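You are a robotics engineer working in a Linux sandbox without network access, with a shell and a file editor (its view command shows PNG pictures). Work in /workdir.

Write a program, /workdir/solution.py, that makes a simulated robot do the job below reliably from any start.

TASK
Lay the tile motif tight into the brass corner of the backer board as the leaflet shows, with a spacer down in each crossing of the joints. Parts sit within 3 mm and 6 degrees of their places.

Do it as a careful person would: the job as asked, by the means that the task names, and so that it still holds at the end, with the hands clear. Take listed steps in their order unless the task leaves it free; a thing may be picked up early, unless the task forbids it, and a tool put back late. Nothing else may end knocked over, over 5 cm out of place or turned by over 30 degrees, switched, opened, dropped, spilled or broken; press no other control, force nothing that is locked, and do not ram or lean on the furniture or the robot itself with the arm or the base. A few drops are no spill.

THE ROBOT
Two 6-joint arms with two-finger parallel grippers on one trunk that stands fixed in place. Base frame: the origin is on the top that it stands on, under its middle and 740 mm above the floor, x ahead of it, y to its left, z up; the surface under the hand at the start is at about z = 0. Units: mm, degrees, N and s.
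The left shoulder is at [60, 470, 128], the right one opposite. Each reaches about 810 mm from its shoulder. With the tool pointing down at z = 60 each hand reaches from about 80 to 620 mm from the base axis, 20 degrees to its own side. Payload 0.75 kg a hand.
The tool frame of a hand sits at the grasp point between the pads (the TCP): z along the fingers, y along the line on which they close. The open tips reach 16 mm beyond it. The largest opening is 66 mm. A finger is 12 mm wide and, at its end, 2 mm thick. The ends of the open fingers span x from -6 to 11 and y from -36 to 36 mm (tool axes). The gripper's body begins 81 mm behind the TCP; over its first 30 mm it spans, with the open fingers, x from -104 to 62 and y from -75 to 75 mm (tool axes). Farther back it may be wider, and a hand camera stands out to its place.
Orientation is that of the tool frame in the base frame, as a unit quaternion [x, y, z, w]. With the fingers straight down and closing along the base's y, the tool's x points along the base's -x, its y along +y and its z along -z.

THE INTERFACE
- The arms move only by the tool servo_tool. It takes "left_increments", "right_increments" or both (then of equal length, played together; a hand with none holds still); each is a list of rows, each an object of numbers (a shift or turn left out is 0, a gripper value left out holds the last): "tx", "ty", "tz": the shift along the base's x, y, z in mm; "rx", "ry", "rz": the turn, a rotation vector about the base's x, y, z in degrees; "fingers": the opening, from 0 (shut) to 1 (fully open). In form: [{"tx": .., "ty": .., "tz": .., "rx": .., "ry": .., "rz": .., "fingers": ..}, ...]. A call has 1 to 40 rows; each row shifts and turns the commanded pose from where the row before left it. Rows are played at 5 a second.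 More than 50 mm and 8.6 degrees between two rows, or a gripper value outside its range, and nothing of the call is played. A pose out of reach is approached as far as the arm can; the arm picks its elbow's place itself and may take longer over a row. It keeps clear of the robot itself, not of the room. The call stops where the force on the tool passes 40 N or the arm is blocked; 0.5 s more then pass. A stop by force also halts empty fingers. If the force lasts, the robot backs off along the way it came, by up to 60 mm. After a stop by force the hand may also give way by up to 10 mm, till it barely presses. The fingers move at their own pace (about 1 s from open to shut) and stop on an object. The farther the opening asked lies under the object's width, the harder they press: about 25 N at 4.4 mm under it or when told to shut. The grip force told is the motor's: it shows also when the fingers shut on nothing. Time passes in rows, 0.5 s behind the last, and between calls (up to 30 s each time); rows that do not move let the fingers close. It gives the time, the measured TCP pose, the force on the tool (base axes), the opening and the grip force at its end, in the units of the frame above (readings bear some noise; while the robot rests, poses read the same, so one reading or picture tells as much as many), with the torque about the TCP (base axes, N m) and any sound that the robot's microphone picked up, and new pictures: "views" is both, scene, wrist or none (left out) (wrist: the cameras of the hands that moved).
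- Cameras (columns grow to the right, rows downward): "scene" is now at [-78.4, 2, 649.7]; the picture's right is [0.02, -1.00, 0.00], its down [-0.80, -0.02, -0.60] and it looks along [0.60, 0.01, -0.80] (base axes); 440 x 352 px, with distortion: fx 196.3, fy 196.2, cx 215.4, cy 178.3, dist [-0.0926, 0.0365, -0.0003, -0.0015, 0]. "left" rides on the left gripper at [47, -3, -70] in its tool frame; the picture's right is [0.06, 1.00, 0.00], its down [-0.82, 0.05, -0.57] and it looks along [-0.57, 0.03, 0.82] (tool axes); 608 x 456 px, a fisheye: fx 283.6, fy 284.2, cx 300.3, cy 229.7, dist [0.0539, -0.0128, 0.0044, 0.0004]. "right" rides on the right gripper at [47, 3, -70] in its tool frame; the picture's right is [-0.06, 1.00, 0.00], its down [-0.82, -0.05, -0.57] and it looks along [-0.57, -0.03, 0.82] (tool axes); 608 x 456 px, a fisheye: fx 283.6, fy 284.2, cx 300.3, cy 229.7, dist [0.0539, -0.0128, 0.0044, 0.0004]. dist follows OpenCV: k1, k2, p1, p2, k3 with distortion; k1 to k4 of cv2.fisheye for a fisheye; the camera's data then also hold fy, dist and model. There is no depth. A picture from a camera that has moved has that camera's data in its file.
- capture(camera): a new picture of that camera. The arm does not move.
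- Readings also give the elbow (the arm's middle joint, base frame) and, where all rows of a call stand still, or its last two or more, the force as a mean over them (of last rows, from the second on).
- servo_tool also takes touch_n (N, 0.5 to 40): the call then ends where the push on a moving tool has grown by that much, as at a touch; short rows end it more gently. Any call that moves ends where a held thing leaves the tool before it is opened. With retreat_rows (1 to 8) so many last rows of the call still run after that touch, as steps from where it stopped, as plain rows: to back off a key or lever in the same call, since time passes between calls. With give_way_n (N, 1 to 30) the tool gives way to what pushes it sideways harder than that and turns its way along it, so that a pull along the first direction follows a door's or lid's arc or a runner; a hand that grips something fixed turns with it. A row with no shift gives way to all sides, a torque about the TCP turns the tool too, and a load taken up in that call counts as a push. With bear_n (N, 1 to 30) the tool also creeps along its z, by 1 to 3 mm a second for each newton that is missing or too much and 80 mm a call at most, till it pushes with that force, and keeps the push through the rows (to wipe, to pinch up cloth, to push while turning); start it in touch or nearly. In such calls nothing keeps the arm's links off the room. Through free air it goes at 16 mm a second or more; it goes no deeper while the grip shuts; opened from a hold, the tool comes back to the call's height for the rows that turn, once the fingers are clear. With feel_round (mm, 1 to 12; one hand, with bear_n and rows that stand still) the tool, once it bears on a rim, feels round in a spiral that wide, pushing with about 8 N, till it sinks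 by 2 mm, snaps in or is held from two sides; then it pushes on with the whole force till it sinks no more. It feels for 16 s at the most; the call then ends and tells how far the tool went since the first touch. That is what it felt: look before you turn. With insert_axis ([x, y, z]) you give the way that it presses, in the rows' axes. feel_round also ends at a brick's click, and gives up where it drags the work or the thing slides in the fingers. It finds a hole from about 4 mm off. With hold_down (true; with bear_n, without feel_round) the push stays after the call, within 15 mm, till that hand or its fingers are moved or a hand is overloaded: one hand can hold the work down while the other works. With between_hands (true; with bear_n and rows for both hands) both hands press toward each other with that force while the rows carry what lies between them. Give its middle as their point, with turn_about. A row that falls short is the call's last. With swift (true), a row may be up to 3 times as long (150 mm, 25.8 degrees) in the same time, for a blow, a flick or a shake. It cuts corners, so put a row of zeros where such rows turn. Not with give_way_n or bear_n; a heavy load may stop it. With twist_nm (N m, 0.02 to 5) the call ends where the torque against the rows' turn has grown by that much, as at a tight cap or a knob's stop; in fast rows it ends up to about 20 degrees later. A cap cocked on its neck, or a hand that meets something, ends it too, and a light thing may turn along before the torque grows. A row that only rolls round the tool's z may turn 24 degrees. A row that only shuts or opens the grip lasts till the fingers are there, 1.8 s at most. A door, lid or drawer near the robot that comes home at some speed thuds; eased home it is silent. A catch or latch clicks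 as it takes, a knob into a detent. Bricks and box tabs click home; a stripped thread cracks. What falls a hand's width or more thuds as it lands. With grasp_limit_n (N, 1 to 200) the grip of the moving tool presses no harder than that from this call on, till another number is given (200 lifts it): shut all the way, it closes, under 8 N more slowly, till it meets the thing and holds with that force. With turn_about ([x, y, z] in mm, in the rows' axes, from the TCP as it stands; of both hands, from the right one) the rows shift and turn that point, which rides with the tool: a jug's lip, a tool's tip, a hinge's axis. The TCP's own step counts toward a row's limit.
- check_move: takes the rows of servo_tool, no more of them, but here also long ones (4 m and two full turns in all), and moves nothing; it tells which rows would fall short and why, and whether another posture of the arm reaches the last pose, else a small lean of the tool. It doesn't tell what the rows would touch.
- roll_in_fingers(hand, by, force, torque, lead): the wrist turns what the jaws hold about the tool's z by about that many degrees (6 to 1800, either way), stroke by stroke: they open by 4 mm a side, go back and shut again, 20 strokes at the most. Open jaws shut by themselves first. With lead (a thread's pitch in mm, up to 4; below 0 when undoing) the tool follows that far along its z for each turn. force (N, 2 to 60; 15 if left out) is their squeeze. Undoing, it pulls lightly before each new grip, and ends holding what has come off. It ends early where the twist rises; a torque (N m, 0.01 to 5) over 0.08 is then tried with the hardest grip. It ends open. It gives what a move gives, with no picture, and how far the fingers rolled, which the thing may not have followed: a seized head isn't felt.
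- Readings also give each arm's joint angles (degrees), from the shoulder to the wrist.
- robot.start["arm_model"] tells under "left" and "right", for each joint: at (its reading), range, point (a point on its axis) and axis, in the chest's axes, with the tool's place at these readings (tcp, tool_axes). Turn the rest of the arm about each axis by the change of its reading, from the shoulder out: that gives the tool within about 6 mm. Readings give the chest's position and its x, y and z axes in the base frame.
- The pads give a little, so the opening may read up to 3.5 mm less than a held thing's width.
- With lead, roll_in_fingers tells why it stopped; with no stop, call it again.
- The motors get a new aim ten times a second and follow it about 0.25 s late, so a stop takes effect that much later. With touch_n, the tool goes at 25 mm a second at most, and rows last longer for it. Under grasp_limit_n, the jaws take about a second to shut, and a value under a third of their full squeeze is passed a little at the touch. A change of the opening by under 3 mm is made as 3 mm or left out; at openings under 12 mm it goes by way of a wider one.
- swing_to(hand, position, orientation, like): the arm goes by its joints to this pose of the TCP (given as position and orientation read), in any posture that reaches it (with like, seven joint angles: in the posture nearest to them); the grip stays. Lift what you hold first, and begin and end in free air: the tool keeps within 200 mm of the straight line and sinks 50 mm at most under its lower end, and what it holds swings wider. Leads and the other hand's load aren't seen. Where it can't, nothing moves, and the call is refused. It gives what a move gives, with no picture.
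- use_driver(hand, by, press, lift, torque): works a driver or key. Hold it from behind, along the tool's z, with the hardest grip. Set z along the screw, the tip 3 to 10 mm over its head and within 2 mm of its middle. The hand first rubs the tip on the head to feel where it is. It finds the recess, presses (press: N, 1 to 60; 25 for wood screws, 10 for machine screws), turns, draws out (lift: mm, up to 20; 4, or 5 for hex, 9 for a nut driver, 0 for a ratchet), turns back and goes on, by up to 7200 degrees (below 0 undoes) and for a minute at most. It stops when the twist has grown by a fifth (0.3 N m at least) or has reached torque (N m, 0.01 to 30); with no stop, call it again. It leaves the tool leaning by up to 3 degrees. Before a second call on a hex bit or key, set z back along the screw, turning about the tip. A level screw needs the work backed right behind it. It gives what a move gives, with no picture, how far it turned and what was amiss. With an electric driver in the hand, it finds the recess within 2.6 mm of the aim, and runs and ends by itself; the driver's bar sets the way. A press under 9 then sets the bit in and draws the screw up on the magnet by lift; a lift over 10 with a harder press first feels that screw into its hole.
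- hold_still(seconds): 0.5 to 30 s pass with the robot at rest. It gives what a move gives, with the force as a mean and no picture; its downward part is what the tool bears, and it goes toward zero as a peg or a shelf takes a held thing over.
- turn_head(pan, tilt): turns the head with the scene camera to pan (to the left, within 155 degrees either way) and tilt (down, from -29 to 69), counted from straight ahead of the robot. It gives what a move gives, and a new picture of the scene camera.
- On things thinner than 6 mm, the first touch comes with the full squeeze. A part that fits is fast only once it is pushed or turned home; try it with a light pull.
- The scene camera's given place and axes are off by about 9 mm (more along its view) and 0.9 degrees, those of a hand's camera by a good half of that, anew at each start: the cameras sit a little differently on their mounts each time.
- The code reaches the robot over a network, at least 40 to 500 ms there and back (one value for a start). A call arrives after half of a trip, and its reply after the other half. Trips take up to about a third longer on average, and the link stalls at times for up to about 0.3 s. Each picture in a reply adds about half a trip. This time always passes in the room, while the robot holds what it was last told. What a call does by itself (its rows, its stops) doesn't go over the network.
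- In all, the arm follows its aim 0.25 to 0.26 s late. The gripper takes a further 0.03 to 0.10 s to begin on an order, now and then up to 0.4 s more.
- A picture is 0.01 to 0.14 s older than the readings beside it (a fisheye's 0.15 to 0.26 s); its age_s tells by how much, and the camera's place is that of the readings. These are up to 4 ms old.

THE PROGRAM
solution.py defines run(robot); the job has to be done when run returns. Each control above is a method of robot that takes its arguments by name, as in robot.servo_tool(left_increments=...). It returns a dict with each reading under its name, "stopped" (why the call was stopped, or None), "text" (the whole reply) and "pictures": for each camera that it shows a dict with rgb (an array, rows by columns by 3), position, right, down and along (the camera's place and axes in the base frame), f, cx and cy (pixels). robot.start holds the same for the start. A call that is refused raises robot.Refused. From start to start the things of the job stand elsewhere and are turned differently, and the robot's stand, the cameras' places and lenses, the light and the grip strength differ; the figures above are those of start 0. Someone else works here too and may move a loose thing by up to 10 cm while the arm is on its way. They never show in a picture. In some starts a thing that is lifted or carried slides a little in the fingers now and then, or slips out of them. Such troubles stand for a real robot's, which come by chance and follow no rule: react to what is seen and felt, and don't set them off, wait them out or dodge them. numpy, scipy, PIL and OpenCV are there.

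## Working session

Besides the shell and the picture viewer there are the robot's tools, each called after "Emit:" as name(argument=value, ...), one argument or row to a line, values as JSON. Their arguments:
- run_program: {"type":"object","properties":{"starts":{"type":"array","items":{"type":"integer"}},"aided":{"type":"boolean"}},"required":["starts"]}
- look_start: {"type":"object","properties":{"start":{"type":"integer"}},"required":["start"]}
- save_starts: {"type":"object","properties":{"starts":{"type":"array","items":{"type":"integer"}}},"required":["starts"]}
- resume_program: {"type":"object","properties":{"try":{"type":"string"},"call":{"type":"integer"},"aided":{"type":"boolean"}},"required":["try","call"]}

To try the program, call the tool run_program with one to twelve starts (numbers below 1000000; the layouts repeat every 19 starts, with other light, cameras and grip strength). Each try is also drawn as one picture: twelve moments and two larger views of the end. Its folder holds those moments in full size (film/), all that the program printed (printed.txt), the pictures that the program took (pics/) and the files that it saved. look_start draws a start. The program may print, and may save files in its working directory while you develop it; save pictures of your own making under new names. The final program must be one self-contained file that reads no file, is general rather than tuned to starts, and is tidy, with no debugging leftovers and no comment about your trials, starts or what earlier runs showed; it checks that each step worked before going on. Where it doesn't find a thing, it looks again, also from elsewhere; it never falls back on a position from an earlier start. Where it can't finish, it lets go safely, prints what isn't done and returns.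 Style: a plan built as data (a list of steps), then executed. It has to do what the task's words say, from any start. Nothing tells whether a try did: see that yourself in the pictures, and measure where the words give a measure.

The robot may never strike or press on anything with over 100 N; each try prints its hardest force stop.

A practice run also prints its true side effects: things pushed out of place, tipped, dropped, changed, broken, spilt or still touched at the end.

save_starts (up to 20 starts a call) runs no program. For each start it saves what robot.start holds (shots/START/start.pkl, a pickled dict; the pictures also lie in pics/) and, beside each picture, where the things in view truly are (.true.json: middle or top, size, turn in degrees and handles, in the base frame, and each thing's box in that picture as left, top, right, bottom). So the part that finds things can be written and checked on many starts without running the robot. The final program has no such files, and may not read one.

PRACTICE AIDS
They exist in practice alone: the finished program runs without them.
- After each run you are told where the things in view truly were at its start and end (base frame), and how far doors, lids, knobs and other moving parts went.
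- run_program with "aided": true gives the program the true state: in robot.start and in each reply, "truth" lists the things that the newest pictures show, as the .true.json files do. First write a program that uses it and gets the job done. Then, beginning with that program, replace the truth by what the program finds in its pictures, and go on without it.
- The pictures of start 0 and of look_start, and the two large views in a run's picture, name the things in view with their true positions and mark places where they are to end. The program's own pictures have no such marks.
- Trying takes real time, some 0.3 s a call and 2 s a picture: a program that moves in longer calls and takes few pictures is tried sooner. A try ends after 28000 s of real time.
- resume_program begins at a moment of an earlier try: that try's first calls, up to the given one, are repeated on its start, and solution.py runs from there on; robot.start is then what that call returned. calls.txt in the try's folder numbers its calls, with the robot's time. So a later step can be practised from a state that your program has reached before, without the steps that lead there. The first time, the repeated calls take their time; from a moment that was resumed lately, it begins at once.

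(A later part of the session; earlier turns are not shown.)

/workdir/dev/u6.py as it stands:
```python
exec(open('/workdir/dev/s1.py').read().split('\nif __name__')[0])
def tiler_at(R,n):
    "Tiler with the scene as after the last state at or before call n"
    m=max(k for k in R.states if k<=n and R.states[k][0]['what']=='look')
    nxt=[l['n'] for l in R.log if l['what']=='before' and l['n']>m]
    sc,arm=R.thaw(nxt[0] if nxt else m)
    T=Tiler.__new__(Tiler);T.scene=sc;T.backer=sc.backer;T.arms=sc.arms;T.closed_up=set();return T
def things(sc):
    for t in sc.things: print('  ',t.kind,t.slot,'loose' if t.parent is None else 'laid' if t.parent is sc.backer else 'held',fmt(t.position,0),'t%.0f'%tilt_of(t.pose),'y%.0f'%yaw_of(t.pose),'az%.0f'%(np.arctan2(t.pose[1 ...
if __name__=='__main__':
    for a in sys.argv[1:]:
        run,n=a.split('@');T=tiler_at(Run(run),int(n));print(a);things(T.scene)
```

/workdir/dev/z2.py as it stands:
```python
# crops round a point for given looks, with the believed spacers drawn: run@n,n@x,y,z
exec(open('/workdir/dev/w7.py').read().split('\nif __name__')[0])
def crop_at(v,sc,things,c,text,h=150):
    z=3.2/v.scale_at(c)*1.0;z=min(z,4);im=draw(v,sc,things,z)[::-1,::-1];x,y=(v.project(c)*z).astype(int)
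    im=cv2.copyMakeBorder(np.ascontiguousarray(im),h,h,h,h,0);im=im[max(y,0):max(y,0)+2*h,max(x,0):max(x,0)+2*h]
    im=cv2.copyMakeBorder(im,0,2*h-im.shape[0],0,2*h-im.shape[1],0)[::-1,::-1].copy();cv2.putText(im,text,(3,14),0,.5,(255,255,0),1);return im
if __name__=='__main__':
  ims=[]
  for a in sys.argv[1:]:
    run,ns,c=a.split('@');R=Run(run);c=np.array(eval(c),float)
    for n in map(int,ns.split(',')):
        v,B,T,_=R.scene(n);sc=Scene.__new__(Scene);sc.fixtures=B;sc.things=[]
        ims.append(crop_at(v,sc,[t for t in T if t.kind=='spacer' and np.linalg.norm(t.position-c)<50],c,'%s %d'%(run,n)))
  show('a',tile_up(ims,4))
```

```bash
cd /workdir; cat src/e_*.py
```

```text
# ---------------------------------------------------------------------------------- the scene

class Clutter:
    """What stands round the work.

    The tall things behind the boards are taken to rise as a ramp from their front. What stands
    beside the table is not seen, so a wall is taken to stand to either side of the boards.
    """

    CELL, ORIGIN, SHAPE = 5.0, np.array([300.0, -600.0]), (68, 240)
    OVERHANG, WALL = 20.0, 280.0

    def __init__(self, view, boards):
        cells = grid(*map(np.arange, self.SHAPE)) * self.CELL + self.ORIGIN
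        points = np.c_[cells, np.zeros(len(cells))].reshape(*self.SHAPE, 3)
        pixels = view.project(points)
        for board in boards:
            view.hide(apply(board.pose, board.vertices), 0)
        bare = view.sample(view.colour("table") + view.hidden, pixels) > 0.5
        bare[-1] = False
        covered = binary_fill_holes(~bare).astype(np.uint8)
        tall = cv2.morphologyEx(covered, cv2.MORPH_OPEN, np.ones((9, 15)))
        labels = cv2.connectedComponents(tall)[1]
        behind = np.isin(labels, labels[np.abs(points[..., 1]) < 250])
        tall = np.maximum.accumulate(behind & (tall > 0))
        outside = cv2.distanceTransform((~tall).astype(np.uint8), cv2.DIST_L2, 3)
        self.depths = (np.cumsum(tall, axis=0) - outside) * self.CELL
        self.boards, self.places = boards, np.array([board.position[:2] for board in boards])
        across = np.vstack([apply(board.pose, board.vertices) for board in boards])[:, 1]
        self.sides = across.min(), across.max()

    def on_map(self, points):
        """Where points lie on the map, which follows corrections of the boards."""
        shifts = [board.position[:2] for board in self.boards] - self.places
        return np.asarray(points)[..., :2] - np.median(shifts, axis=0)

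    def aside(self, points):
        """How far points lie to the left or the right of the boards."""
        across = self.on_map(points)[..., 1]
        return np.maximum(self.sides[0] - across, across - self.sides[1])

    def depth(self, points):
        """How far points lie within the footprint of the tall things."""
        cells = ((self.on_map(points) - self.ORIGIN) / self.CELL).round().astype(int)
        kept = np.clip(cells, 0, np.array(self.SHAPE) - 1)
        return self.depths[kept[..., 0], kept[..., 1]] + np.minimum(cells[..., 0], 0) * self.CELL

    def distance(self, points):
        depth = self.depth(points) + self.OVERHANG
        ramp = np.maximum(-depth, points[..., 2] - 86 - 0.9 * np.maximum(depth, 0))
        return np.minimum(ramp, self.WALL - self.aside(points))


# How a held thing may have shifted along the tool's x and z, and tipped about its y.
SLIPS = [(0, 0, 0), (0, 0, 8), (0, 0, -8), (2.5, 0, 0), (-2.5, 0, 0), (0, 3, 0), (0, -2.5, 0),
         (0, 0, 17), (0, 0, -17), (6, 0, 0), (-6, 0, 0), (0, 3, 12), (0, 3, -12), (0, 0, 28),
         (0, 0, -28)]
# The parts that a patch of each colour can belong to.
CLUES = {"blue": ["blue", "corner"], "teal": ["teal"], "yellow": ["yellow"], "orange": ["spacer"],
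         "white": ["corner"], "clay": ["corner", "teal", "blue", "yellow"]}
# These colours are common, and are only followed up for a part that has got lost.
WEAK_CLUES = ("white", "clay")


class Scene:
    """What is where, and the arms' calibration. Each picture of a hand camera refines both."""

    # How much each arm's offsets and each board's place may change from picture to picture.
    DRIFT = variance(np.tile(np.repeat((0.01, 0.03, 0.005), (6, 3, 3)), 2), 0.8, 0.8, 0.25,
                     [0.15, 0.15, 0.05] * 2)
    TILE_DRIFT = variance(0.15, 0.15, 0, 0, 0, 0.2)

    def __init__(self, robot):
        self.arms = [Arm(robot, side) for side in ("left", "right")]
        self.backer = Board(np.eye(4), 110, 110, BACKER_TOP, "grey")
        self.rails = Rails(np.eye(4), self.backer)
        self.boards = [self.backer, Board(np.eye(4), 115, 140, 12, "wood"),
                       Board(np.eye(4), 115, 140, 24, "wood")]
        self.fixtures = [*self.boards, self.rails]
        self.clutter = None
        self.things = []
        self.upset = False
        arm_doubt = [1.0, 0.4, 0.4, 2.5, 1.8, 3.5, 4.0, 2.0, 1.0, 0.4, 0.4, 0.4]
        self.doubt = variance(arm_doubt, arm_doubt, np.zeros(9))
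        for arm in self.arms:
            self.find_fingers(arm)

    @staticmethod
    def find_fingers(arm):
        """Finds how the camera sits on the hand from where it shows the fingers."""
        view, fingers = View(arm.picture), Fingers(np.eye(4), arm.opening)
        view.pose = arm.camera
        points, _, normal, colours, _ = (v[::3] for v in edge_samples(view, fingers))
        for step, count in ((2.0, 7), (0.7, 2)):
            shifts = grid(*[np.arange(-count, count + 1) * step] * 3)
            at = view.project(points - shifts[:, None])
            score = contrast(view, at, normal, colours, 1 + 2 * step)[0].sum(1)
            view.pose = shifted(view.pose, shifts[score.argmax()])
        fit(view, [fingers], (5, 3, 2), prior=variance([4.0] * 3, [0.3] * 3))
        arm.camera, arm.gain = view.pose, view.gain

    # -- the boards, and the cameras' poses

    def find_boards(self, picture):
        """Finds the boards and the clutter in a picture of the scene camera."""
        view = View(picture)
        for board, side in zip(self.boards, (0, 1, -1)):
            x, y = (320, 0) if side == 0 else self.backer.position[:2] + (0, 260 * side)
            turns = range(0, 90 if side == 0 else 180, 6)
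            board.pose = search(view, [board], [flat(x, y, 0, a) for a in turns], 204, 12)[0]
            board.doubt = variance(10, 10, 0, 0, 0, 5)
            fit(view, [board], (5, 3, 2))
            if board.share < 0.3:
                raise Trouble("a board is not to be seen")
            self.forget(board, 4.0, 1.2)
        self.find_corner(view)
        self.clutter = Clutter(view, self.boards)
        self.doubt[24:, 24:] += np.tile(variance(15, 12, 1), (3, 3))

    def find_corner(self, view):
        """Turns and shifts the backer till the picture is grey just where no rail hides it."""
        first, found = self.backer.pose, []
        points = apply(first, grid(*[np.arange(-120, 121, 4)] * 2, [BACKER_TOP]))
        shifts = grid(*[np.arange(-42, 43, 3)] * 2, [0])
        grey = view.sample(view.colour("grey"), view.project(points + shifts[:, None]))
        for turn in ANY_WAY:
            self.backer.pose = first @ flat(0, 0, 0, turn)
            hidden = self.rails.hides(view.eye, points)
            scores = grey @ np.where(hidden, -3, np.sign(self.backer.within(points)))
            found.append((scores.max(), shifted(self.backer.pose, shifts[scores.argmax()])))
        self.backer.pose = max(found, key=lambda pair: pair[0])[1]

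    def forget(self, board, shift, turn):
        """Sets how unsure a board's place is."""
        first = 24 + 3 * self.boards.index(board)
        own = slice(first, first + 3)
        self.doubt[own], self.doubt[:, own] = 0, 0
        self.doubt[own, own] = variance(shift, shift, turn)

    def look(self, arm):
        """Takes in the arm's newest picture, or a fresh one. Gives its view."""
        if arm.picture is None:
            arm.play([], rest=1, look=True)
        view = View(arm.picture, arm.gain)
        arm.gain, arm.picture = view.gain, None
        arm.saw_itself_at(arm.model())
        view.pose = arm.pose @ arm.camera
        Fingers(arm.pose, arm.opening).mask(view)
        if arm.held:
            with view.without(self.spacers.values(), 4):
                self.see_held(view, arm.held)
            arm.held.mask(view, 4)
        self.register(view, arm)
        return view

    def register(self, view, arm):
        """Fits the camera to the boards, also where one has been moved, and learns from the fit."""
        self.doubt = self.doubt + self.DRIFT
        bodies = [*self.fixtures, *self.tiles.values()]
        first = view.pose, self.doubt, [body.local for body in bodies]

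        def attempt(give, moved=None):
            view.pose, self.doubt = first[0], first[1].copy()
            for body, local in zip(bodies, first[2]):
                body.local = local
            if moved:
                frames = [shifted(moved.pose @ flat(0, 0, 0, turn), (x, y, 0))
                          for x, y, turn in grid((-72, 0, 72), (-72, 0, 72), range(-28, 29, 4))]
                moved.pose = search(view, self.parts(moved), frames, 36, 6)[0]
                self.forget(moved, 8.0, 3.0)
            result = self.fit_camera(view, arm, bodies, give)
            return result, sum(body.seen for body in bodies) * (not moved or moved.share > 0.6)

        (rows, steps, prior, covariance), seen = attempt(1)
        lost = [board for board in self.boards if self.missing(board)]
        if lost:
            counts = {(1, None): seen + 15, (4, None): attempt(4)[1]}
            counts.update({(1, board): attempt(1, board)[1] - 15
                           for board in lost if self.missing(board)})
            rows, steps, prior, covariance = attempt(*max(counts, key=counts.get))[0]
        gain = self.doubt @ rows.T @ np.linalg.inv(prior)
        self.doubt -= gain @ (prior - covariance) @ gain.T
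        for each, change in zip(self.arms, (gain @ steps)[:24].reshape(2, 12)):
            each.offsets += change
        for tile in self.tiles.values():
            if tile.share < 0.6 and tile.expected > 24:
                self.follow(view, tile)
            tile.doubt = tile.doubt_after + self.TILE_DRIFT
        arm.saw_itself_at(view.pose @ inv(arm.camera))

    def follow(self, view, tile):
        """Takes a laid tile to have been knocked aside, if that suits a view much better."""
        knocked = Tile(tile.pose, tile.kind)
        knocked.ride_on(self.backer)
        knocked.doubt = variance(3, 3, 0, 0, 0, 3)
        widest = int(min(5 * view.scale_at(tile.position), 14))
        fit(view, [knocked], (widest, 5, 3, 2), self.standing(tile))
        if knocked.share > max(tile.share + 0.25, 0.65):
            tile.local, tile.seen = knocked.local, knocked.seen
            tile.doubt_after = knocked.doubt_after

    def parts(self, board):
        return [board, self.rails, *self.tiles.values()] if board is self.backer else [board]

    def missing(self, board):
        """Whether the last fit found too few of a board's edges."""
        seen, expected = np.sum([(part.seen, part.expected) for part in self.parts(board)], axis=0)
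        return seen < 0.65 * expected - 10 and (board is self.backer or expected > 70)

    def fit_camera(self, view, arm, bodies, give):
        """give tells how far the hand may be from where the calibration has it, 1 as a rule."""
        own = 12 * self.arms.index(arm)
        rows = np.zeros((24, 33))
        rows[:6, own:own + 12] = arm.model_rows()
        rows[[6, 7, 11, 12, 13, 17, 18, 19, 23], range(24, 33)] = 1
        unexplained = variance([0.6 * give] * 3, [0.22 * give] * 3, [1e-3] * 18)
        prior = rows @ self.doubt @ rows.T + unexplained
        pivot = arm.pose[:3, 3]
        blockers = [t for t in self.things if t.parent is not arm and t not in bodies]
        between = prior[:6, :6] + prior[6:12, 6:12] - prior[:6, 6:12] - prior[6:12, :6]
        doubt = np.max(np.diag(between) / np.repeat((3.0, 0.7), 3) ** 2)
        guess = align(view, bodies, between, pivot) if np.diag(prior)[3:6].max() > 0.5 else ()
        windows = (14, 9, 5, 3, 2) if doubt > 1 else (6, 3, 2)
        steps, covariance = fit(view, bodies, windows, blockers, prior, pivot, guess)
        return rows, steps[:24], prior, covariance[:24, :24]

    # -- what stands where

    @property
    def tiles(self):
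        """The tiles that have been laid, by their slots."""
        return {t.slot: t for t in self.things if t.parent is self.backer and t.kind != "spacer"}

    @property
    def spacers(self):
        """The spacers that have been set, by their crossings."""
        return {t.slot: t for t in self.things if t.parent is self.backer and t.kind == "spacer"}

    def loose(self, kind=None):
        return [t for t in self.things if t.parent is None and kind in (None, t.kind)]

    def standing(self, *but):
        """All that is not in a hand, but for these."""
        return [body for body in self.fixtures + self.things
                if body not in but and not isinstance(body.parent, Arm)]

    def support(self, point):
        """The height of the laid tiles, the rails, the board or the table under a point."""
        if any(part.distance((*point[:2], RAIL_TOP - 1)) < 3 for part in self.parts(self.backer)):
            return RAIL_TOP
        return max([board.height for board in self.boards if board.within(point) > 0], default=0.0)

    def supports(self, point, reach):
        """The heights of the tops round a point."""
        return {self.support(point + shift) for shift in grid(*[(-reach, 0, reach)] * 2, [0])}

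    def room(self, points, *but):
        """How far points stay from the table and from all that stands on it, but for these."""
        middle = points.mean(0)
        reach = np.linalg.norm(points - middle, axis=1).max() + 90
        near = [b for b in self.standing(*but)
                if b in self.fixtures or np.linalg.norm(b.position - middle) < reach]
        return min(points[:, 2].min(), self.clutter.distance(points).min(),
                   *(body.distance(points).min() for body in near))

    def is_astray(self, thing):
        """Whether a loose thing lies on the backer, or is a tile that lies on something else."""
        flat_height = max(self.supports(thing.position, 22)) + TILE_HEIGHT
        return self.backer.within(thing.position) > 0 or (
            thing.kind != "spacer" and thing.position[2] > flat_height + 3)

    def is_free(self, view, point):
        """Whether a point lies by the boards, in plain view, and nothing is known to be there."""
        return (self.clutter.aside(point) < 190
                and self.clutter.distance(np.linspace(point, view.eye, 20)).min() > -30
                and all(thing.distance(point) > 4 for thing in self.things))

    def lacking(self):
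        """The kinds of which too few parts are known."""
        kinds = [thing.kind for thing in self.things]
        return [kind for kind, count in PARTS.items() if kinds.count(kind) < count]

    # -- finding tiles and spacers

    def refit(self, view, thing, sigmas, reach, spin=0.0):
        """Fits a thing whose edges may lie up to reach away. spin is its play round its axis."""
        blockers = self.standing()
        if isinstance(thing.parent, Arm):
            blockers = list(self.tiles.values()) if thing.kind == "spacer" else []
        own_axis = np.r_[0, 0, 0, thing.local[:3, 2]] * spin
        thing.doubt = variance(*sigmas) + np.outer(own_axis, own_axis)
        widest = int(np.clip(reach * view.scale_at(thing.position), 3, 14))
        fit(view, [thing], sorted({widest, min(widest, 6), 3, 2}, reverse=True), blockers)
        thing.match = thing.rate(view, blockers)

    def see_held(self, view, thing):
        """Follows how a thing sits between the fingers, where it may slide and tip."""
        before, first = thing.match, thing.local
        self.refit(view, thing, (0.15, 0.1, 0.15, 0.2, 0.3, 0.2), 0.5, 0.5)
        found = [(thing.match + 0.05, thing.match, thing.local)] if before else []
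        landed = thing.kind == "spacer" and self.room(apply(thing.pose, thing.hull)) < 1.2
        if not before or (thing.match < 0.86 and not landed):
            tips = pose(TIP - (0, 0, 4))
            for x, z, turn in SLIPS:
                thing.local = tips @ pose((x, 0, z), rot_y(turn)) @ inv(tips) @ first
                self.refit(view, thing, (1.5, 0.4, 1.2, 1, 3, 1), 3)
                if thing.kind == "spacer":
                    self.find_spin(view, thing, 21 if before else 45)
                self.refit(view, thing, (1.5, 0.3, 1.2, 1, 3, 1), 1, 4)
                slide = np.linalg.norm((inv(tips) @ thing.local @ inv(first) @ tips)[:3, 3])
                credit = thing.match - slide / 100 - abs(turn) / 800
                found.append((credit, thing.match, thing.local))
                if thing.match > 0.9:
                    break
        _, thing.match, thing.local = max(found, key=lambda entry: entry[0])

    @staticmethod
    def find_spin(view, spacer, most):
        """Turns a spacer about its axis till its cross suits the view."""
        def rate(frame):
            spacer.local = frame
            return spacer.rate(view)

        frames = [spacer.local @ flat(0, 0, 0, spin) for spin in range(-most, most + 1, 3)]
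        spacer.local = max(frames, key=rate)

    def brinks(self, point):
        """The ways, as yaws, in which the boards fall off near a point."""
        for board in self.boards:
            if abs(board.within(point)) < 35:
                local = apply(inv(board.pose), point)[:2]
                axis = np.argmax(np.abs(local) - board.corners[2])
                yield yaw_of(board.pose) + 90 * axis + 180 * (local[axis] < 0)

    def tile_rests(self, kind, point):
        """The ways in which a tile can lie at a place: flat, or leaning off a board or a tile."""
        tops = self.supports(point, 22)
        rests = [(np.eye(3), top) for top in tops]
        rests += [(rot_z(way) @ rot_y(tilt), 0) for way in self.brinks(point) for tilt in (15, 27)]
        if {BACKER_TOP, RAIL_TOP} <= tops:
            rests += [(self.backer.pose[:3, :3] @ rot_z(way) @ rot_y(14), BACKER_TOP)
                      for way in (0, -45, -90)]
        return [resting(Tile.vertices, lean @ rot_z(turn), *point[:2], top)
                for turn in range(0, 360 if kind == "corner" else 90, 10) for lean, top in rests]

    def odd_rests(self, view, kind, point):
        """How a dropped tile that shows at a point can also lie: on a loose thing, or steeply."""
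        def placed(rot, top):
            height = top - (Tile.vertices @ rot[2]).min()
            return pose(view.on_plane(view.project(point), height)[0], rot)

        tops, spins = self.supports(point, 22), ANY_WAY[:4 if kind == "corner" else 1]
        low = [(np.eye(3), top + TILE_HEIGHT) for top in tops]
        low += [(rot_z(way) @ rot_y(16), top) for top in tops for way in range(0, 360, 45)]
        steep = [(rot_z(way) @ rot_y(tilt), top)
                 for top in tops for way in range(0, 360, 10) for tilt in (90, 180)]
        steep += [(rot_z(way + askew) @ rot_y(tilt), 0)
                  for way in self.brinks(point) for askew in (-12, 0, 12)
                  for tilt in (45, 60, 75, -105, -120, -135, -150, -165)]
        return ([placed(rot @ rot_z(spin + turn), top)
                 for rot, top in low for spin in spins for turn in range(0, 90, 10)],
                [placed(rot @ rot_z(spin), top) for rot, top in steep for spin in spins])

    def spacer_rests(self, point):
        """The ways in which a spacer can lie at a place, hang in a gap, or stick in a joint."""
        tops, yaw = self.supports(point, 12), yaw_of(self.backer.pose)
        rests = [resting(Spacer.vertices, rot, *point[:2], top)
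                 for top in tops for rot in SPACER_RESTS]
        rests += [flat(*point[:2], top, yaw) for top in tops if top > 20]
        rests += [pose((*point[:2], top + 2), rot_x(180) @ rot_z(spin))
                  for top in self.supports(point, DISC + 5) if top > 20 for spin in (0, 30, 60)]
        if RAIL_TOP in tops:
            stuck = (*point[:2], RAIL_TOP + KNOB + 1)
            rests += [pose(stuck, rot_z(yaw + way) @ rot_y(95) @ rot_z(spin))
                      for way in ANY_WAY for spin in (0, 22, 45, 68)]
        return rests

    def tile_at(self, view, kinds, point, known=None):
        """The tile that best explains a patch of colour, if any. A known one has a head start."""
        def credit(tile):
            handicap = 0.05 * self.sunk(tile) + 0.1 * (tile in odd) - 0.1 * (tile is known)
            return 2 * tile.seen - tile.expected * (1 + handicap)

        def fitted(kind, frames, sigmas):
            for frame in search(view, [Tile(frames[0], kind)], frames, 21, 3, self.standing())[:4]:
                tile = Tile(frame, kind)
                self.refit(view, tile, sigmas, 4)
                yield tile

        usual, odd = [known] if known else [], []
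        for kind in kinds:
            usual += fitted(kind, self.tile_rests(kind, point), (3, 3, 1.5, 6, 6, 5))
        tile = max(usual, key=credit)
        if self.upset and (tile.share < 0.85 or self.sunk(tile) > 2):
            for kind in set(kinds) & set(self.lacking()):
                for frames in self.odd_rests(view, kind, point):
                    odd += fitted(kind, frames, (4, 4, 2.5, 7, 7, 6))
        tile = max(usual + odd, key=credit)
        enough = 0.65 if not known else 0.4 if tile is known and tile.steep else 0.55
        return tile if self.level_tile(view, tile) > enough else None

    def sunk(self, tile):
        """How much deeper a fitted tile lies in other things than a fit may fairly be off."""
        return max(2.5 - self.room(apply(tile.pose, tile.core), tile), 0)

    def level_tile(self, view, tile):
        """Takes a fitted tile to rest squarely if it nearly does. Tells how well it then fits."""
        fitted, seen = tile.pose, tile.seen
        upward = max([*fitted[:3, :3].T, *-fitted[:3, :3].T], key=lambda axis: axis[2])
        rot = rot_of(np.cross(upward, UP) / RAD) @ fitted[:3, :3]
        top = self.support(tile.position) - (Tile.vertices @ rot[2]).min()
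        top += TILE_HEIGHT * (self.upset and not tile.steep and fitted[2, 3] > top + 6)
        if upward[2] > np.cos(9 * RAD) and abs(fitted[2, 3] - top) < (8 if tile.steep else 5):
            tile.pose = pose(view.on_plane(view.project(tile.position), top)[0], rot)
            self.refit(view, tile, (2, 2, 0.5, 0.3, 0.3, 3), 2)
            if tile.seen < 0.9 * seen and len(self.supports(tile.position, 12)) > 1:
                tile.pose = fitted
                self.refit(view, tile, (2, 2, 1, 2, 2, 2), 1)
        return tile.share if sum(count > 2 for count in tile.sides.values()) > 2 else 0

    def spacer_at(self, view, point):
        """The spacer that best explains a patch of orange, if any does."""
        found, frames = [], self.spacer_rests(point)
        with view.without([*self.spacers.values(), *self.loose("spacer")], 4):
            for frame in search(view, [Spacer(frames[0])], frames, 10.5, 1.5, self.standing())[:14]:
                found.append(Spacer(frame))
                self.refit(view, found[-1], (2, 2, 0.5, 2, 2, 8), 2, 6)
        spacer = max(found, key=lambda s: s.match)
        return spacer if spacer.match > 0.62 else None

    def locate(self, view, thing):
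        """Finds a loose thing again near where it was, or else forgets it. Tells which."""
        first = thing.pose
        self.things.remove(thing)
        if thing.kind == "spacer":
            found = self.spacer_at(view, thing.position)
        else:
            self.refit(view, thing, (3, 3, 1.5, 4, 4, 4), 4)
            sure = self.level_tile(view, thing) > 0.8 and not (self.upset and self.sunk(thing) > 2)
            found = thing if sure else self.tile_at(view, (thing.kind,), first[:3, 3], thing)
        if found:
            turn = 0 if thing.kind == "corner" else 90 * round(yaw_of(inv(found.pose) @ first) / 90)
            thing.pose = found.pose @ flat(0, 0, 0, turn)
            for double in self.loose(thing.kind):
                if np.linalg.norm(double.position - thing.position) < 9:
                    self.things.remove(double)
            self.things.append(thing)
        return bool(found)

    def shows_well(self, view, thing, scale, part):
        """Whether a thing is near enough, and so much of its outline is in view."""
        return self.is_near(view, thing.position, scale) and (
            len(edge_samples(view, thing, self.standing())[0]) > part * len(thing.samples(view)[0]))

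    @staticmethod
    def is_near(view, point, scale):
        return view.scale_at(point) > scale and unit(view.eye - point)[2] > 0.45

    def update(self, view):
        """Checks the things that a view shows well, and adds those that are not known."""
        for tile in self.tiles.values():
            gone = tile.share < 0.5 and tile.face_fit(view) < 0.6
            if gone and self.shows_well(view, tile, 0.95, 0.6):
                tile.ride_on(None)
        for thing in self.loose():
            if thing in self.things and self.shows_well(view, thing, 0.95, 0.75):
                self.locate(view, thing)
        for colour, kinds in CLUES.items():
            if colour in WEAK_CLUES:
                kinds = [kind for kind in kinds if self.upset and kind in self.lacking()]
            if kinds:
                self.discover(view, colour, kinds)

    def discover(self, view, colour, kinds):
        """Adds the things of these kinds that show as unexplained patches of a colour."""
        known, tiles = self.things, "spacer" not in kinds
        if self.upset and set(kinds) & set(self.lacking()):
            known = [t for t in known if t.kind in CLUES[colour] or t not in self.tiles.values()]
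        with view.without([*known, self.rails], 3):
            patches = ((view.colour(colour, 3) > 0.55) & (view.hidden < 0.5)).astype(np.uint8)
        _, _, stats, middles = cv2.connectedComponentsWithStats(patches)
        for area, pixel in sorted(zip(stats[1:, 4], map(tuple, middles[1:])), reverse=True):
            point = view.on_plane(pixel, self.support(view.on_plane(pixel, 20)[0]) + 10)[0]
            if (150 < area / view.scale_at(point) ** 2 < (3500 if tiles else 1000)
                    and self.is_near(view, point, 0.7) and self.is_free(view, point)):
                thing = self.tile_at(view, kinds, point) if tiles else self.spacer_at(view, point)
                part = 0.4 if thing and tiles and thing.steep else 0.6
                if (thing and self.shows_well(view, thing, 0.65, part)
                        and self.is_free(view, thing.position)):
                    self.things.append(thing)
```

```bash
cd /workdir; cat src/c_*.py; cat dev/z9.py; cat dev/z6.py
```

```text
# ---------------------------------------------------------------------------------- the things

PARTS = {"corner": 4, "teal": 2, "blue": 2, "yellow": 1, "spacer": 4}
TIP = np.array([3.6, 0.0, 16.3])
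TILE, TILE_HEIGHT, PITCH = 50.0, 10.0, 53.0
BACKER_TOP, RAIL_TOP, RAIL = 26.0, 36.0, 78.5
DISC, KNOB, KNOB_TOP, BLADE, BLADE_DEPTH = 13.0, 6.0, 17.0, 8.0, 7.0


def finger_section(height):
    """The x span of a finger, and its y span outward from the jaw, at a height above its tip."""
    return ((TIP[0] - 5 - 0.358 * height, TIP[0] + 5 + 0.205 * height),
            (0.098 * height - 0.07, 1.43 + 0.42 * height))


def finger_corner(opening, side, height, i, j):
    xs, ys = finger_section(height)
    return (xs[i], side * (opening / 2 + ys[j]), TIP[2] - height)


def finger_points(opening, sides=(-1, 1)):
    """Points on the fingers, in the tool frame."""
    points = []
    for height in (0, 3, 6, 9, 12, 16, 20, 25, 30, 36, 44, 52, 62, 74, 86):
        (x0, x1), ys = finger_section(height)
        points += [(x, side * (opening / 2 + y), TIP[2] - height)
                   for x in np.linspace(x0, x1, 4) for y in ys for side in sides]
    return np.array(points)


# The slide rail, the motor's housing, the camera and the wrist, in the tool frame.
HAND_POINTS = np.vstack([grid(np.linspace(-35, 30, 3), np.linspace(-75, 75, 7), (-81, -111)),
                         grid((-104, -75, -45), (-35, 0, 35), (-95, -135)),
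                         grid((45, 66), (-24, 0, 24), (-67, -100)),
                         grid((-45, 45), (-45, 45), (-150, -200))])
WHOLE_HAND = np.vstack([HAND_POINTS, finger_points(66)[::7]])


class Fingers(Body):
    """Both fingers of a hand, in the tool frame."""

    def __init__(self, frame, opening):
        super().__init__(frame)
        self.opening = opening

    def lines(self, eye):
        lines = []
        for side in (-1, 1):
            for a, b, within, name in (((0, 0, 0), (55, 0, 0), (1, 0, 0), "far"),
                                       ((0, 0, 0), (0, 1, 0), (0, 0, -1), "end"),
                                       ((0, 1, 1), (32, 1, 1), (0, -side, 0), "near")):
                ends = [finger_corner(self.opening, side, *corner) for corner in (a, b)]
                lines.append((*ends, within, "dark", f"{name}{side}"))
        return lines

    def mask(self, view):
        heights = (0, 10, 20, 30, 40, 50, 60, 72, 85)
        for side in (-1, 1):
            for span in zip(heights, heights[1:]):
                points = [finger_corner(self.opening, side, height, i, j)
                          for height in span for i in (0, 1) for j in (0, 1)]
                if span[0] >= 40:
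                    points += [(x, y + side * 40, z) for x, y, z in points]
                view.hide(apply(self.pose, points))


class Board(Body):
    """A board, with its frame on the table under its middle."""

    def __init__(self, frame, half_x, half_y, height, colour):
        super().__init__(frame)
        self.corners, self.height, self.colour = rectangle(half_x, half_y), height, colour
        self.boxes = [((-half_x, -half_y, 0), (half_x, half_y, height))]
        self.vertices = grid(*zip(*self.boxes[0]))

    def lines(self, eye):
        return outline(eye, self.corners, self.height, self.height, self.colour)

    def within(self, points):
        """How far points lie inside its outline, seen from above."""
        return -box_distance(apply(inv(self.pose), points)[..., :2], *self.corners[::2])


class Rails(Body):
    """The brass corner, at -x, +y of the backer board on which it rides."""

    OUTER = RAIL + 12
    boxes = [((-OUTER, RAIL, BACKER_TOP), (100, OUTER, RAIL_TOP)),
             ((-OUTER, -100, BACKER_TOP), (-RAIL, OUTER, RAIL_TOP))]

    def lines(self, eye):
        inner, outer = RAIL + 0.15, self.OUTER - 0.15
        corners = [(-outer, -99.7), (-inner, -99.7), (-inner, inner), (99.7, inner), (99.7, outer),
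                   (-outer, outer)]
        return outline(eye, corners, RAIL_TOP + 0.1, BACKER_TOP, "yellow", grazing=0.4)

    def mask(self, view, margin):
        for low, high in self.boxes:
            along = np.subtract(high, low) * (np.subtract(high, low) > 50) / 8
            for i in range(8):
                piece = grid(*zip(low + i * along, high - (7 - i) * along))
                view.hide(apply(self.pose, piece), margin)


class Tile(Body):
    """A tile, with its frame at the middle of its face. A corner tile is white at -x, +y."""

    fringe = 1.5
    boxes = [((-25, -25, -TILE_HEIGHT), (25, 25, 0))]
    vertices = grid((-25, 25), (-25, 25), (-TILE_HEIGHT, 0))
    hull = grid(np.linspace(-25, 25, 5), np.linspace(-25, 25, 5), (-TILE_HEIGHT, 0))
    core = grid(np.linspace(-22, 22, 5), np.linspace(-22, 22, 5), [-TILE_HEIGHT / 2])

    def __init__(self, frame, kind):
        super().__init__(frame)
        self.kind, self.slot = kind, None

    @property
    def steep(self):
        return tilt_of(self.pose) > 36

    def lines(self, eye):
        slope = unit(eye)[2]
        lines = self.glaze_lines(eye) if slope > 0.08 else []
        return lines + self.clay_lines(eye) if slope < (0.7 if self.steep else 0.2) else lines

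    def glaze_lines(self, eye):
        colours = ["blue", "blue", "white", "white"] if self.kind == "corner" else self.kind
        lines = outline(eye, rectangle(25, 25), 0, -self.fringe / 2, colours)
        if self.kind == "corner":
            lines.append(((-22, -22, 0), (22, 22, 0), unit([1, -1, 0]), "blue", "split"))
        return lines

    def clay_lines(self, eye):
        """The outline of its bare sides and back."""
        bounds = np.array([(-25, -25, -TILE_HEIGHT), (25, 25, -self.fringe)])
        shown, lines = np.array([eye < bounds[0], (eye > bounds[1]) * (1, 1, 0)], bool), []
        for face, beside in itertools.product(np.ndindex(2, 3), repeat=2):
            if face[1] != beside[1] and shown[face] and not shown[beside]:
                ends = bounds.copy()
                ends[:, [face[1], beside[1]]] = bounds[face], bounds[beside]
                inward = np.eye(3)[beside[1]] * (1 - 2 * beside[0])
                lines.append((*ends, inward, "clay", f"{face} {beside}"))
        return lines

    def play(self, view, points, found, normal):
        """The glaze runs a little way down the sides, and it may glint along the face's rim."""
        scale = view.scale_at(self.position)
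        side, face = view.project(apply(self.pose, [points, points * (1, 1, 0)]))
        across = np.array([-3, 2, 3 + 1.3 * scale])[:, None, None] * normal
        inner, rim, beyond = view.sample(view.rgb, found + across).min(-1)
        glints = rim > 1.3 * np.maximum(inner, beyond) + 10
        play = np.abs(((side - face) * normal).sum(1)) + 1.2 * scale * glints
        return np.where(points[:, 2] > -self.fringe / 1.5, play, 0.3 * scale)

    def face_fit(self, view):
        """How much of its face, as far as that shows, has its colour."""
        points = grid(*[np.linspace(-21, 21, 7)] * 2, [0])
        if self.kind == "corner":
            points = points[points[:, 0] > points[:, 1]]
        pixels = view.project(apply(self.pose, points))
        colour = view.colour("blue" if self.kind == "corner" else self.kind)
        shown = view.shows(pixels)
        return view.sample(colour, pixels)[shown].sum() / (shown.sum() + 1e-6)

    def mask(self, view, margin=2):
        view.hide(apply(self.pose, self.hull), margin)

    def left_at(self, frame):
        """Its like, as it comes to rest when it is let go of at a pose."""
        if tilt_of(frame) < 75:
            lowest = apply(frame, self.vertices)[:, 2].min()
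            frame = flat(*frame[:2, 3], lowest + TILE_HEIGHT, yaw_of(frame))
        return Tile(frame, self.kind)

    def rate(self, view, blockers=()):
        """How well it explains a view to which it has just been fitted, from 0 to 1."""
        return self.share


def ring(radius, z, count=24):
    angles = np.arange(count) * 2 * np.pi / count
    return np.c_[radius * np.cos(angles), radius * np.sin(angles), np.full(count, z)]


class Spacer(Body):
    """A spacer, with its frame under the middle of its disc and its knob along z."""

    kind, slot = "spacer", None
    blade = np.vstack([grid((-BLADE, BLADE), (-1.2, 1.2), (0, 1.6 - BLADE_DEPTH)),
                       grid((-BLADE, BLADE), (-0.2, 0.2), [-BLADE_DEPTH])])
    parts = {"disc": np.vstack([ring(DISC, 0, 32), ring(DISC, 2, 32)]),
             "knob": np.vstack([ring(KNOB, 2), ring(KNOB, KNOB_TOP - 1), ring(KNOB - 1, KNOB_TOP)]),
             "blade x": blade, "blade y": blade[:, [1, 0, 2]]}
    vertices = hull = np.vstack(list(parts.values()))

    def samples(self, view):
        frame, found = self.pose, []
        pixels = {name: view.project(apply(frame, part)).astype(np.float32)
                  for name, part in self.parts.items()}
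        order = {name: cv2.convexHull(uv, returnPoints=False).ravel()
                 for name, uv in pixels.items()}
        rims = {name: pixels[name][order[name]] for name in pixels}
        normals = {name: unit(np.roll(rim, -1, 0) - rim)[:, ::-1] * (1, -1)
                   for name, rim in rims.items()}
        for name, rim in rims.items():
            sides = np.linalg.norm(np.roll(rim, -1, 0) - rim, axis=1) + 1e-6
            ends = np.cumsum(sides)
            count = int(np.clip(ends[-1] / (1.5 if "blade" in name else 2.5), 8, 90))
            at = (np.arange(count) + 0.5) * ends[-1] / count
            side = np.searchsorted(ends, at)
            along = (1 - (ends[side] - at) / sides[side])[:, None]
            corners = self.parts[name][order[name]]
            points = corners[side] + along * (np.roll(corners, -1, 0) - corners)[side]
            uv = view.project(apply(frame, points))
            keep = np.ones(count, bool)
            for other in set(rims) - {name}:
                for probe in (uv, uv + 2.5 * normals[name][side]):
                    keep &= ((probe[:, None] - rims[other]) * normals[other]).sum(2).max(1) > 0.5
            quarter = (np.arctan2(*normals[name][side].T) // (np.pi / 2)).astype(int)
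            found.append((points[keep], uv[keep], normals[name][side][keep],
                          np.full(count, "orange")[keep],
                          np.array([f"{name} {k}" for k in quarter])[keep]))
        return [np.concatenate(values) for values in zip(*found)]

    def distance(self, points):
        local = apply(inv(self.pose), points)
        flat_points = np.stack([np.hypot(local[..., 0], local[..., 1]), local[..., 2]], -1)
        drums = [(DISC, 0, 2), (BLADE, -BLADE_DEPTH, 0), (KNOB, 2, KNOB_TOP)]
        return np.min([box_distance(flat_points, (-r, a), (r, b)) for r, a, b in drums], axis=0)

    def hides(self, eye, points):
        middle = apply(self.pose, (0, 0, 4))
        rays = unit(points - eye)
        reach = rays @ (middle - eye)
        near = np.linalg.norm(eye + rays * reach[:, None] - middle, axis=1) < DISC + 3
        return near & (reach < np.linalg.norm(points - eye, axis=1) + DISC)

    def mask(self, view, margin=2):
        for part in self.parts.values():
            view.hide(apply(self.pose, part), margin)

    def left_at(self, frame):
        """Its like, as it comes to rest when it is let go of at a pose."""
        tilt = 0 if tilt_of(frame) < 15 else 54.5 if tilt_of(frame) < 68 else 116
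        rot = rot_z(np.arctan2(frame[1, 2], frame[0, 2]) / RAD) @ rot_y(tilt)
        lowest = apply(frame, self.vertices)[:, 2].min()
        return Spacer(resting(self.vertices, rot, *frame[:2, 3], lowest))

    def rate(self, view, blockers=()):
        """How well its silhouette and its edges suit the orange round it, from 0 to 1."""
        middle = view.project(apply(self.pose, (0, 0, 4)))
        half = int(24 * view.scale_at(self.position))
        corner = middle.round() - half
        pixels = corner + grid(np.arange(2 * half), np.arange(2 * half))[:, ::-1]
        drawn = np.zeros((2 * half, 2 * half), np.uint8)
        for part in self.parts.values():
            points = apply(self.pose, part)
            for other in blockers:
                if other is not self and other.distance(self.position) < 40:
                    points = points[~other.hides(view.eye, points + UP)]
            if len(points) > 2:
                uv = cv2.convexHull((view.project(points) - corner).astype(np.float32))
                cv2.fillConvexPoly(drawn, (uv * 16).astype(np.int32), 255, shift=4)
        rows = pixels.reshape(2 * half, 2 * half, 2)
        shown = view.shows(rows) & (view.sample(view.glare, rows) < 0.5)
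        orange = view.sample(view.colour("orange"), rows)
        both = np.minimum(drawn / 255, orange)[shown].sum()
        return 0.75 * both / (np.maximum(drawn / 255, orange)[shown].sum() + 1) + 0.25 * self.share


# A spacer stands on its cross or its knob, or lies on its rim and on its blades or its knob.
SPACER_RESTS = ([rot_z(a) @ rot_y(tilt) for tilt in (0, 180) for a in range(0, 90, 18)]
                + [rot_z(a) @ rot_y(tilt) @ rot_z(spin) for a in range(0, 360, 15)
                   for tilt, spin in ((44.4, 45), (54.5, 0), (116, 0), (116, 30), (116, 60))])


def resting(vertices, rot, x, y, height):
    """The pose in which a thing that is turned by rot touches a level top."""
    return pose((x, y, height - (vertices @ rot[2]).min()), rot)


# believed spacer nearest to the fingertips vs truth, per look
exec(open('/workdir/dev/u6.py').read().split('\nif __name__')[0])
run,a,b=sys.argv[1:4];R=Run(run)
for n in sorted(R.states):
    l=R.calls.get(n)
    if not l or not int(a)<=n<=int(b) or any('survey' in s for s in l['stack']): continue
    st=R.states[n][-1]['state'];side=R.states[n][0]['side']
    if not side: continue
    A=st['arms'][side];tip=apply(A['pose'],TIP);T=sorted([t for t in st['things'] if t[1]=='spacer' and t[3]!='backer'],key=lambda t:np.linalg.norm(t[2][:3,3]-tip))[:1];tr=true_spacer(R,n,tip)
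    print(n,side[0],[s.split()[0][:8] for s in l['stack'][-2:]],'tip',fmt(tip,0),'lean%.0f'%(180-tilt_of(A['pose'])),'o%.0f'%A['opening'],[(fmt(apply(t[2],(0,0,5)),0),'t%.0f'%tilt_of(t[2]),'az%.0f'%(np.arctan2(t[2][1,2],t[2][0,2])/RAD),'m%.2f'%t[6]) for t in T],tr and (fmt(tr['centre'],0),tr['tilt']))
# replay locate of the spacer nearest a point, for several looks
exec(open('/workdir/dev/z2.py').read().split('\nif __name__')[0])
ims=[]
for a in sys.argv[1:]:
    run,ns,c=a.split('@');R=Run(run);c=np.array(eval(c),float)
    for n in map(int,ns.split(',')):
        sc,arm=R.thaw(n);v=sc.look(arm)
        for t in sc.loose('spacer'):
            if np.linalg.norm(t.position-c)<25: sc.things.remove(t)
        t=sc.spacer_at(v,c);tr=true_spacer(R,n,c)
        print(run,n,t and (fmt(apply(t.pose,(0,0,5))),'t%.0f'%tilt_of(t.pose),'az%.0f'%(np.arctan2(t.pose[1,2],t.pose[0,2])/RAD),'m%.2f'%t.match),tr and (tr['centre'],tr['tilt']))
        ims.append(crop_at(v,sc,[t] if t else [],c,'%s %d'%(run,n)))
show('a',tile_up(ims,4))
```

```bash
cd /workdir; python3 dev/z9.py 019:96 275 340 2>&1 | cut -c1-220
```

```text
277 r ['take_spa', 'close_on'] tip (488 -305 44) lean3 o11 [('(486 -303 45)', 't45', 'az-36', 'm0.96')] ('(483 -304 44)', 44)
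278 r ['travel', 'cruise'] tip (336 49 62) lean31 o11 [('(334 47 61)', 't12', 'az53', 'm0.93')] ('(334 47 60)', 11)
290 l ['travel', 'cruise'] tip (310 33 71) lean40 o36 [('(324 36 49)', 't45', 'az-165', 'm0.96')] ('(326 37 47)', 29)
291 l ['travel', 'cruise'] tip (319 34 85) lean5 o36 [('(327 38 48)', 't0', 'az28', 'm0.96')] ('(326 37 47)', 29)
292 l ['travel', 'cruise'] tip (330 57 75) lean41 o36 [('(328 40 49)', 't39', 'az-102', 'm0.96')] ('(326 37 47)', 29)
293 l ['travel', 'cruise'] tip (323 37 82) lean11 o36 [('(327 38 46)', 't112', 'az-83', 'm0.96')] ('(326 37 47)', 29)
294 l ['travel', 'cruise'] tip (326 43 98) lean0 o66 [('(328 39 48)', 't0', 'az6', 'm0.96')] ('(326 37 47)', 29)
295 l ['travel', 'cruise'] tip (328 60 74) lean40 o36 [('(328 39 48)', 't38', 'az-103', 'm0.96')] ('(326 37 47)', 29)
296 l ['travel', 'cruise'] tip (321 38 82) lean11 o36 [('(327 38 46)', 't110', 'az-84', 'm0.96')] ('(326 37 47)', 29)
298 r ['travel', 'cruise'] tip (329 24 72) lean34 o50 [('(326 34 48)', 't43', 'az-110', 'm0.96')] ('(326 37 47)', 29)
300 l ['travel', 'cruise'] tip (327 30 83) lean4 o36 [('(329 38 49)', 't44', 'az15', 'm0.96')] ('(326 37 47)', 29)
301 l ['travel', 'cruise'] tip (334 41 83) lean4 o36 [('(327 39 48)', 't1', 'az178', 'm0.96')] ('(326 37 47)', 29)
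302 l ['travel', 'cruise'] tip (342 51 74) lean39 o36 [('(329 37 48)', 't45', 'az-121', 'm0.96')] ('(326 37 47)', 29)
303 l ['travel', 'cruise'] tip (325 33 82) lean6 o36 [('(327 36 46)', 't116', 'az-105', 'm0.96')] ('(326 37 47)', 29)
314 l ['travel', 'cruise'] tip (323 50 86) lean15 o66 [('(326 38 49)', 't42', 'az-101', 'm0.96')] ('(326 37 47)', 29)
315 l ['travel', 'cruise'] tip (316 34 82) lean21 o36 [('(326 38 46)', 't111', 'az-63', 'm0.96')] ('(326 37 47)', 29)
317 r ['travel', 'cruise'] tip (333 24 73) lean35 o50 [('(326 35 49)', 't43', 'az-94', 'm0.96')] ('(326 37 47)', 29)
318 r ['travel', 'cruise'] tip (320 31 82) lean12 o36 [('(327 38 46)', 't120', 'az-78', 'm0.96')] ('(326 37 47)', 29)
319 r ['travel', 'cruise'] tip (331 21 70) lean44 o50 [('(326 35 49)', 't42', 'az-94', 'm0.96')] ('(326 37 47)', 29)
320 r ['travel', 'cruise'] tip (321 31 84) lean12 o36 [('(324 39 49)', 't46', 'az149', 'm0.96')] ('(326 37 47)', 29)
321 r ['travel', 'cruise'] tip (316 39 82) lean13 o36 [('(327 38 48)', 't3', 'az-83', 'm0.96')] ('(326 37 47)', 29)
322 r ['travel', 'cruise'] tip (323 18 76) lean42 o36 [('(325 34 49)', 't43', 'az-125', 'm0.96')] ('(326 37 47)', 29)
323 r ['travel', 'cruise'] tip (330 21 80) lean23 o36 [('(327 38 46)', 't112', 'az-177', 'm0.96')] ('(326 37 47)', 29)
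324 r ['travel', 'cruise'] tip (313 38 72) lean36 o50 [('(322 39 50)', 't57', 'az142', 'm0.96')] ('(326 37 47)', 29)
326 l ['travel', 'cruise'] tip (311 46 85) lean17 o36 [('(327 38 48)', 't0', 'az-158', 'm0.96')] ('(326 37 47)', 29)
327 l ['travel', 'cruise'] tip (341 52 75) lean40 o36 [('(328 38 48)', 't44', 'az-116', 'm0.96')] ('(326 37 47)', 29)
338 l ['travel', 'cruise'] tip (321 49 87) lean15 o66 [('(327 36 43)', 't95', 'az-81', 'm0.96')] ('(326 37 47)', 29)
339 l ['travel', 'cruise'] tip (329 35 72) lean12 o50 [('(329 35 49)', 't44', 'az-48', 'm0.96')] ('(326 37 47)', 29)
340 l ['travel', 'cruise'] tip (332 32 81) lean4 o36 [('(326 38 48)', 't0', 'az155', 'm0.96')] ('(326 37 47)', 29)
```

```bash
cd /workdir; python3 dev/lg.py tb 019 2>&1 | cut -c1-200 | head -80
```

```text
87 213 lay_tile (2, 2)>place_tile (2, 2) test drop
87 301 set_spacer (0, 1) test drop
87 341 set_spacer (1, 0) test drop
87 380 set_spacer (1, 1) test drop
92 229 lay_tile (2, 2)>place_tile (2, 2) test drop
92 273 set_spacer (0, 0) test drop
92 295 set_spacer (0, 1)>fetch_spacer (0, 1)>study>find_again a spacer part is not where it was
92 314 set_spacer (0, 1) test drop
92 353 set_spacer (1, 0)>fetch_spacer (1, 0)>take_spacer>close_on the fingers do not get down round a spacer part
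92 376 set_spacer (1, 0)>fetch_spacer (1, 0)>take_spacer>close_on the fingers do not get down round a spacer part
92 399 set_spacer (1, 0)>fetch_spacer (1, 0)>take_spacer>close_on the fingers do not get down round a spacer part
92 422 set_spacer (1, 0)>fetch_spacer (1, 0)>take_spacer>close_on the fingers do not get down round a spacer part
92 478 set_spacer (1, 1) test drop
93 219 lay_tile (2, 2)>place_tile (2, 2) test drop
93 304 set_spacer (0, 1) test drop
93 334 set_spacer (1, 0) test drop
93 369 set_spacer (1, 1)>fetch_spacer (1, 1)>take_spacer>find_again a spacer part is not where it was
93 408 set_spacer (1, 1) test drop
95 201 lay_tile (2, 1)>place_tile (2, 1) test drop
95 244 lay_tile (2, 1)>place_tile (2, 1)>take_tile>find_again a teal part is not where it was
95 339 set_spacer (0, 1) test drop
95 367 set_spacer (1, 0) test drop
95 399 set_spacer (1, 1)>fetch_spacer (1, 1)>take_spacer>close_on the fingers missed a spacer part
95 412 set_spacer (1, 1)>fetch_spacer (1, 1)>take_spacer>find_again a spacer part is not where it was
95 441 set_spacer (1, 1) test drop
96 176 lay_tile (2, 0)>place_tile (2, 0) test drop
96 279 set_spacer (0, 0) test drop
96 303 set_spacer (0, 0)>fetch_spacer (0, 0) no spacer gets into the fingers
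96 327 set_spacer (0, 0)>fetch_spacer (0, 0) no spacer gets into the fingers
96 350 set_spacer (0, 0)>fetch_spacer (0, 0) no spacer gets into the fingers
96 371 set_spacer (0, 0)>fetch_spacer (0, 0) no spacer gets into the fingers
96 394 set_spacer (0, 0)>fetch_spacer (0, 0) no spacer gets into the fingers
96 415 set_spacer (0, 0)>fetch_spacer (0, 0) no spacer gets into the fingers
97 76 lay_tile (1, 0)>place_tile (1, 0)>take_tile>find_again a blue part is not where it was
97 201 lay_tile (2, 1)>place_tile (2, 1) test drop
97 279 set_spacer (0, 0) test drop
97 319 set_spacer (0, 1) test drop
97 351 set_spacer (1, 0) test drop
97 417 set_spacer (1, 1)>fetch_spacer (1, 1) no spacer gets into the fingers
98 34 lay_tile (0, 1)>place_tile (0, 1)>take_tile a teal tile does not lie as it did
98 46 lay_tile (0, 1)>place_tile (0, 1)>take_tile a teal tile does not lie as it did
98 205 lay_tile (2, 0)>place_tile (2, 0)>take_tile>close_on the left arm stopped short: stopped in row 6 (left hand): the held thing left the tool; the commanded pose is now the measured one
98 272 lay_tile (2, 2)>place_tile (2, 2)>travel>cruise the left arm stopped short: stopped in row 8 (left hand): the held thing left the tool; the commanded pose is now the measured one
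98 320 set_spacer (0, 0) test drop
98 381 set_spacer (0, 1)>sink (0, 1) 270 a spacer does not go into its crossing
98 428 set_spacer (1, 0)>fetch_spacer (1, 0)>study>find_again a spacer part is not where it was
98 444 set_spacer (1, 0) test drop
98 474 set_spacer (1, 1) test drop
99 169 lay_tile (2, 0)>place_tile (2, 0) test drop
99 285 set_spacer (0, 0) test drop
99 299 set_spacer (0, 0)>fetch_spacer (0, 0)>study>find_again a spacer part is not where it was
99 329 set_spacer (0, 1) test drop
99 356 set_spacer (1, 0)>fetch_spacer (1, 0)>take_spacer>find_again a spacer part is not where it was
99 403 set_spacer (1, 1)>fetch_spacer (1, 1) no spacer gets into the fingers
99 426 set_spacer (1, 1)>fetch_spacer (1, 1) no spacer gets into the fingers
99 449 set_spacer (1, 1)>fetch_spacer (1, 1) no spacer gets into the fingers
99 472 set_spacer (1, 1)>fetch_spacer (1, 1) no spacer gets into the fingers
99 494 set_spacer (1, 1)>fetch_spacer (1, 1) no spacer gets into the fingers
99 518 set_spacer (1, 1)>fetch_spacer (1, 1) no spacer gets into the fingers
99 541 set_spacer (1, 1)>fetch_spacer (1, 1)>take_spacer>close_on the fingers missed a spacer part
```

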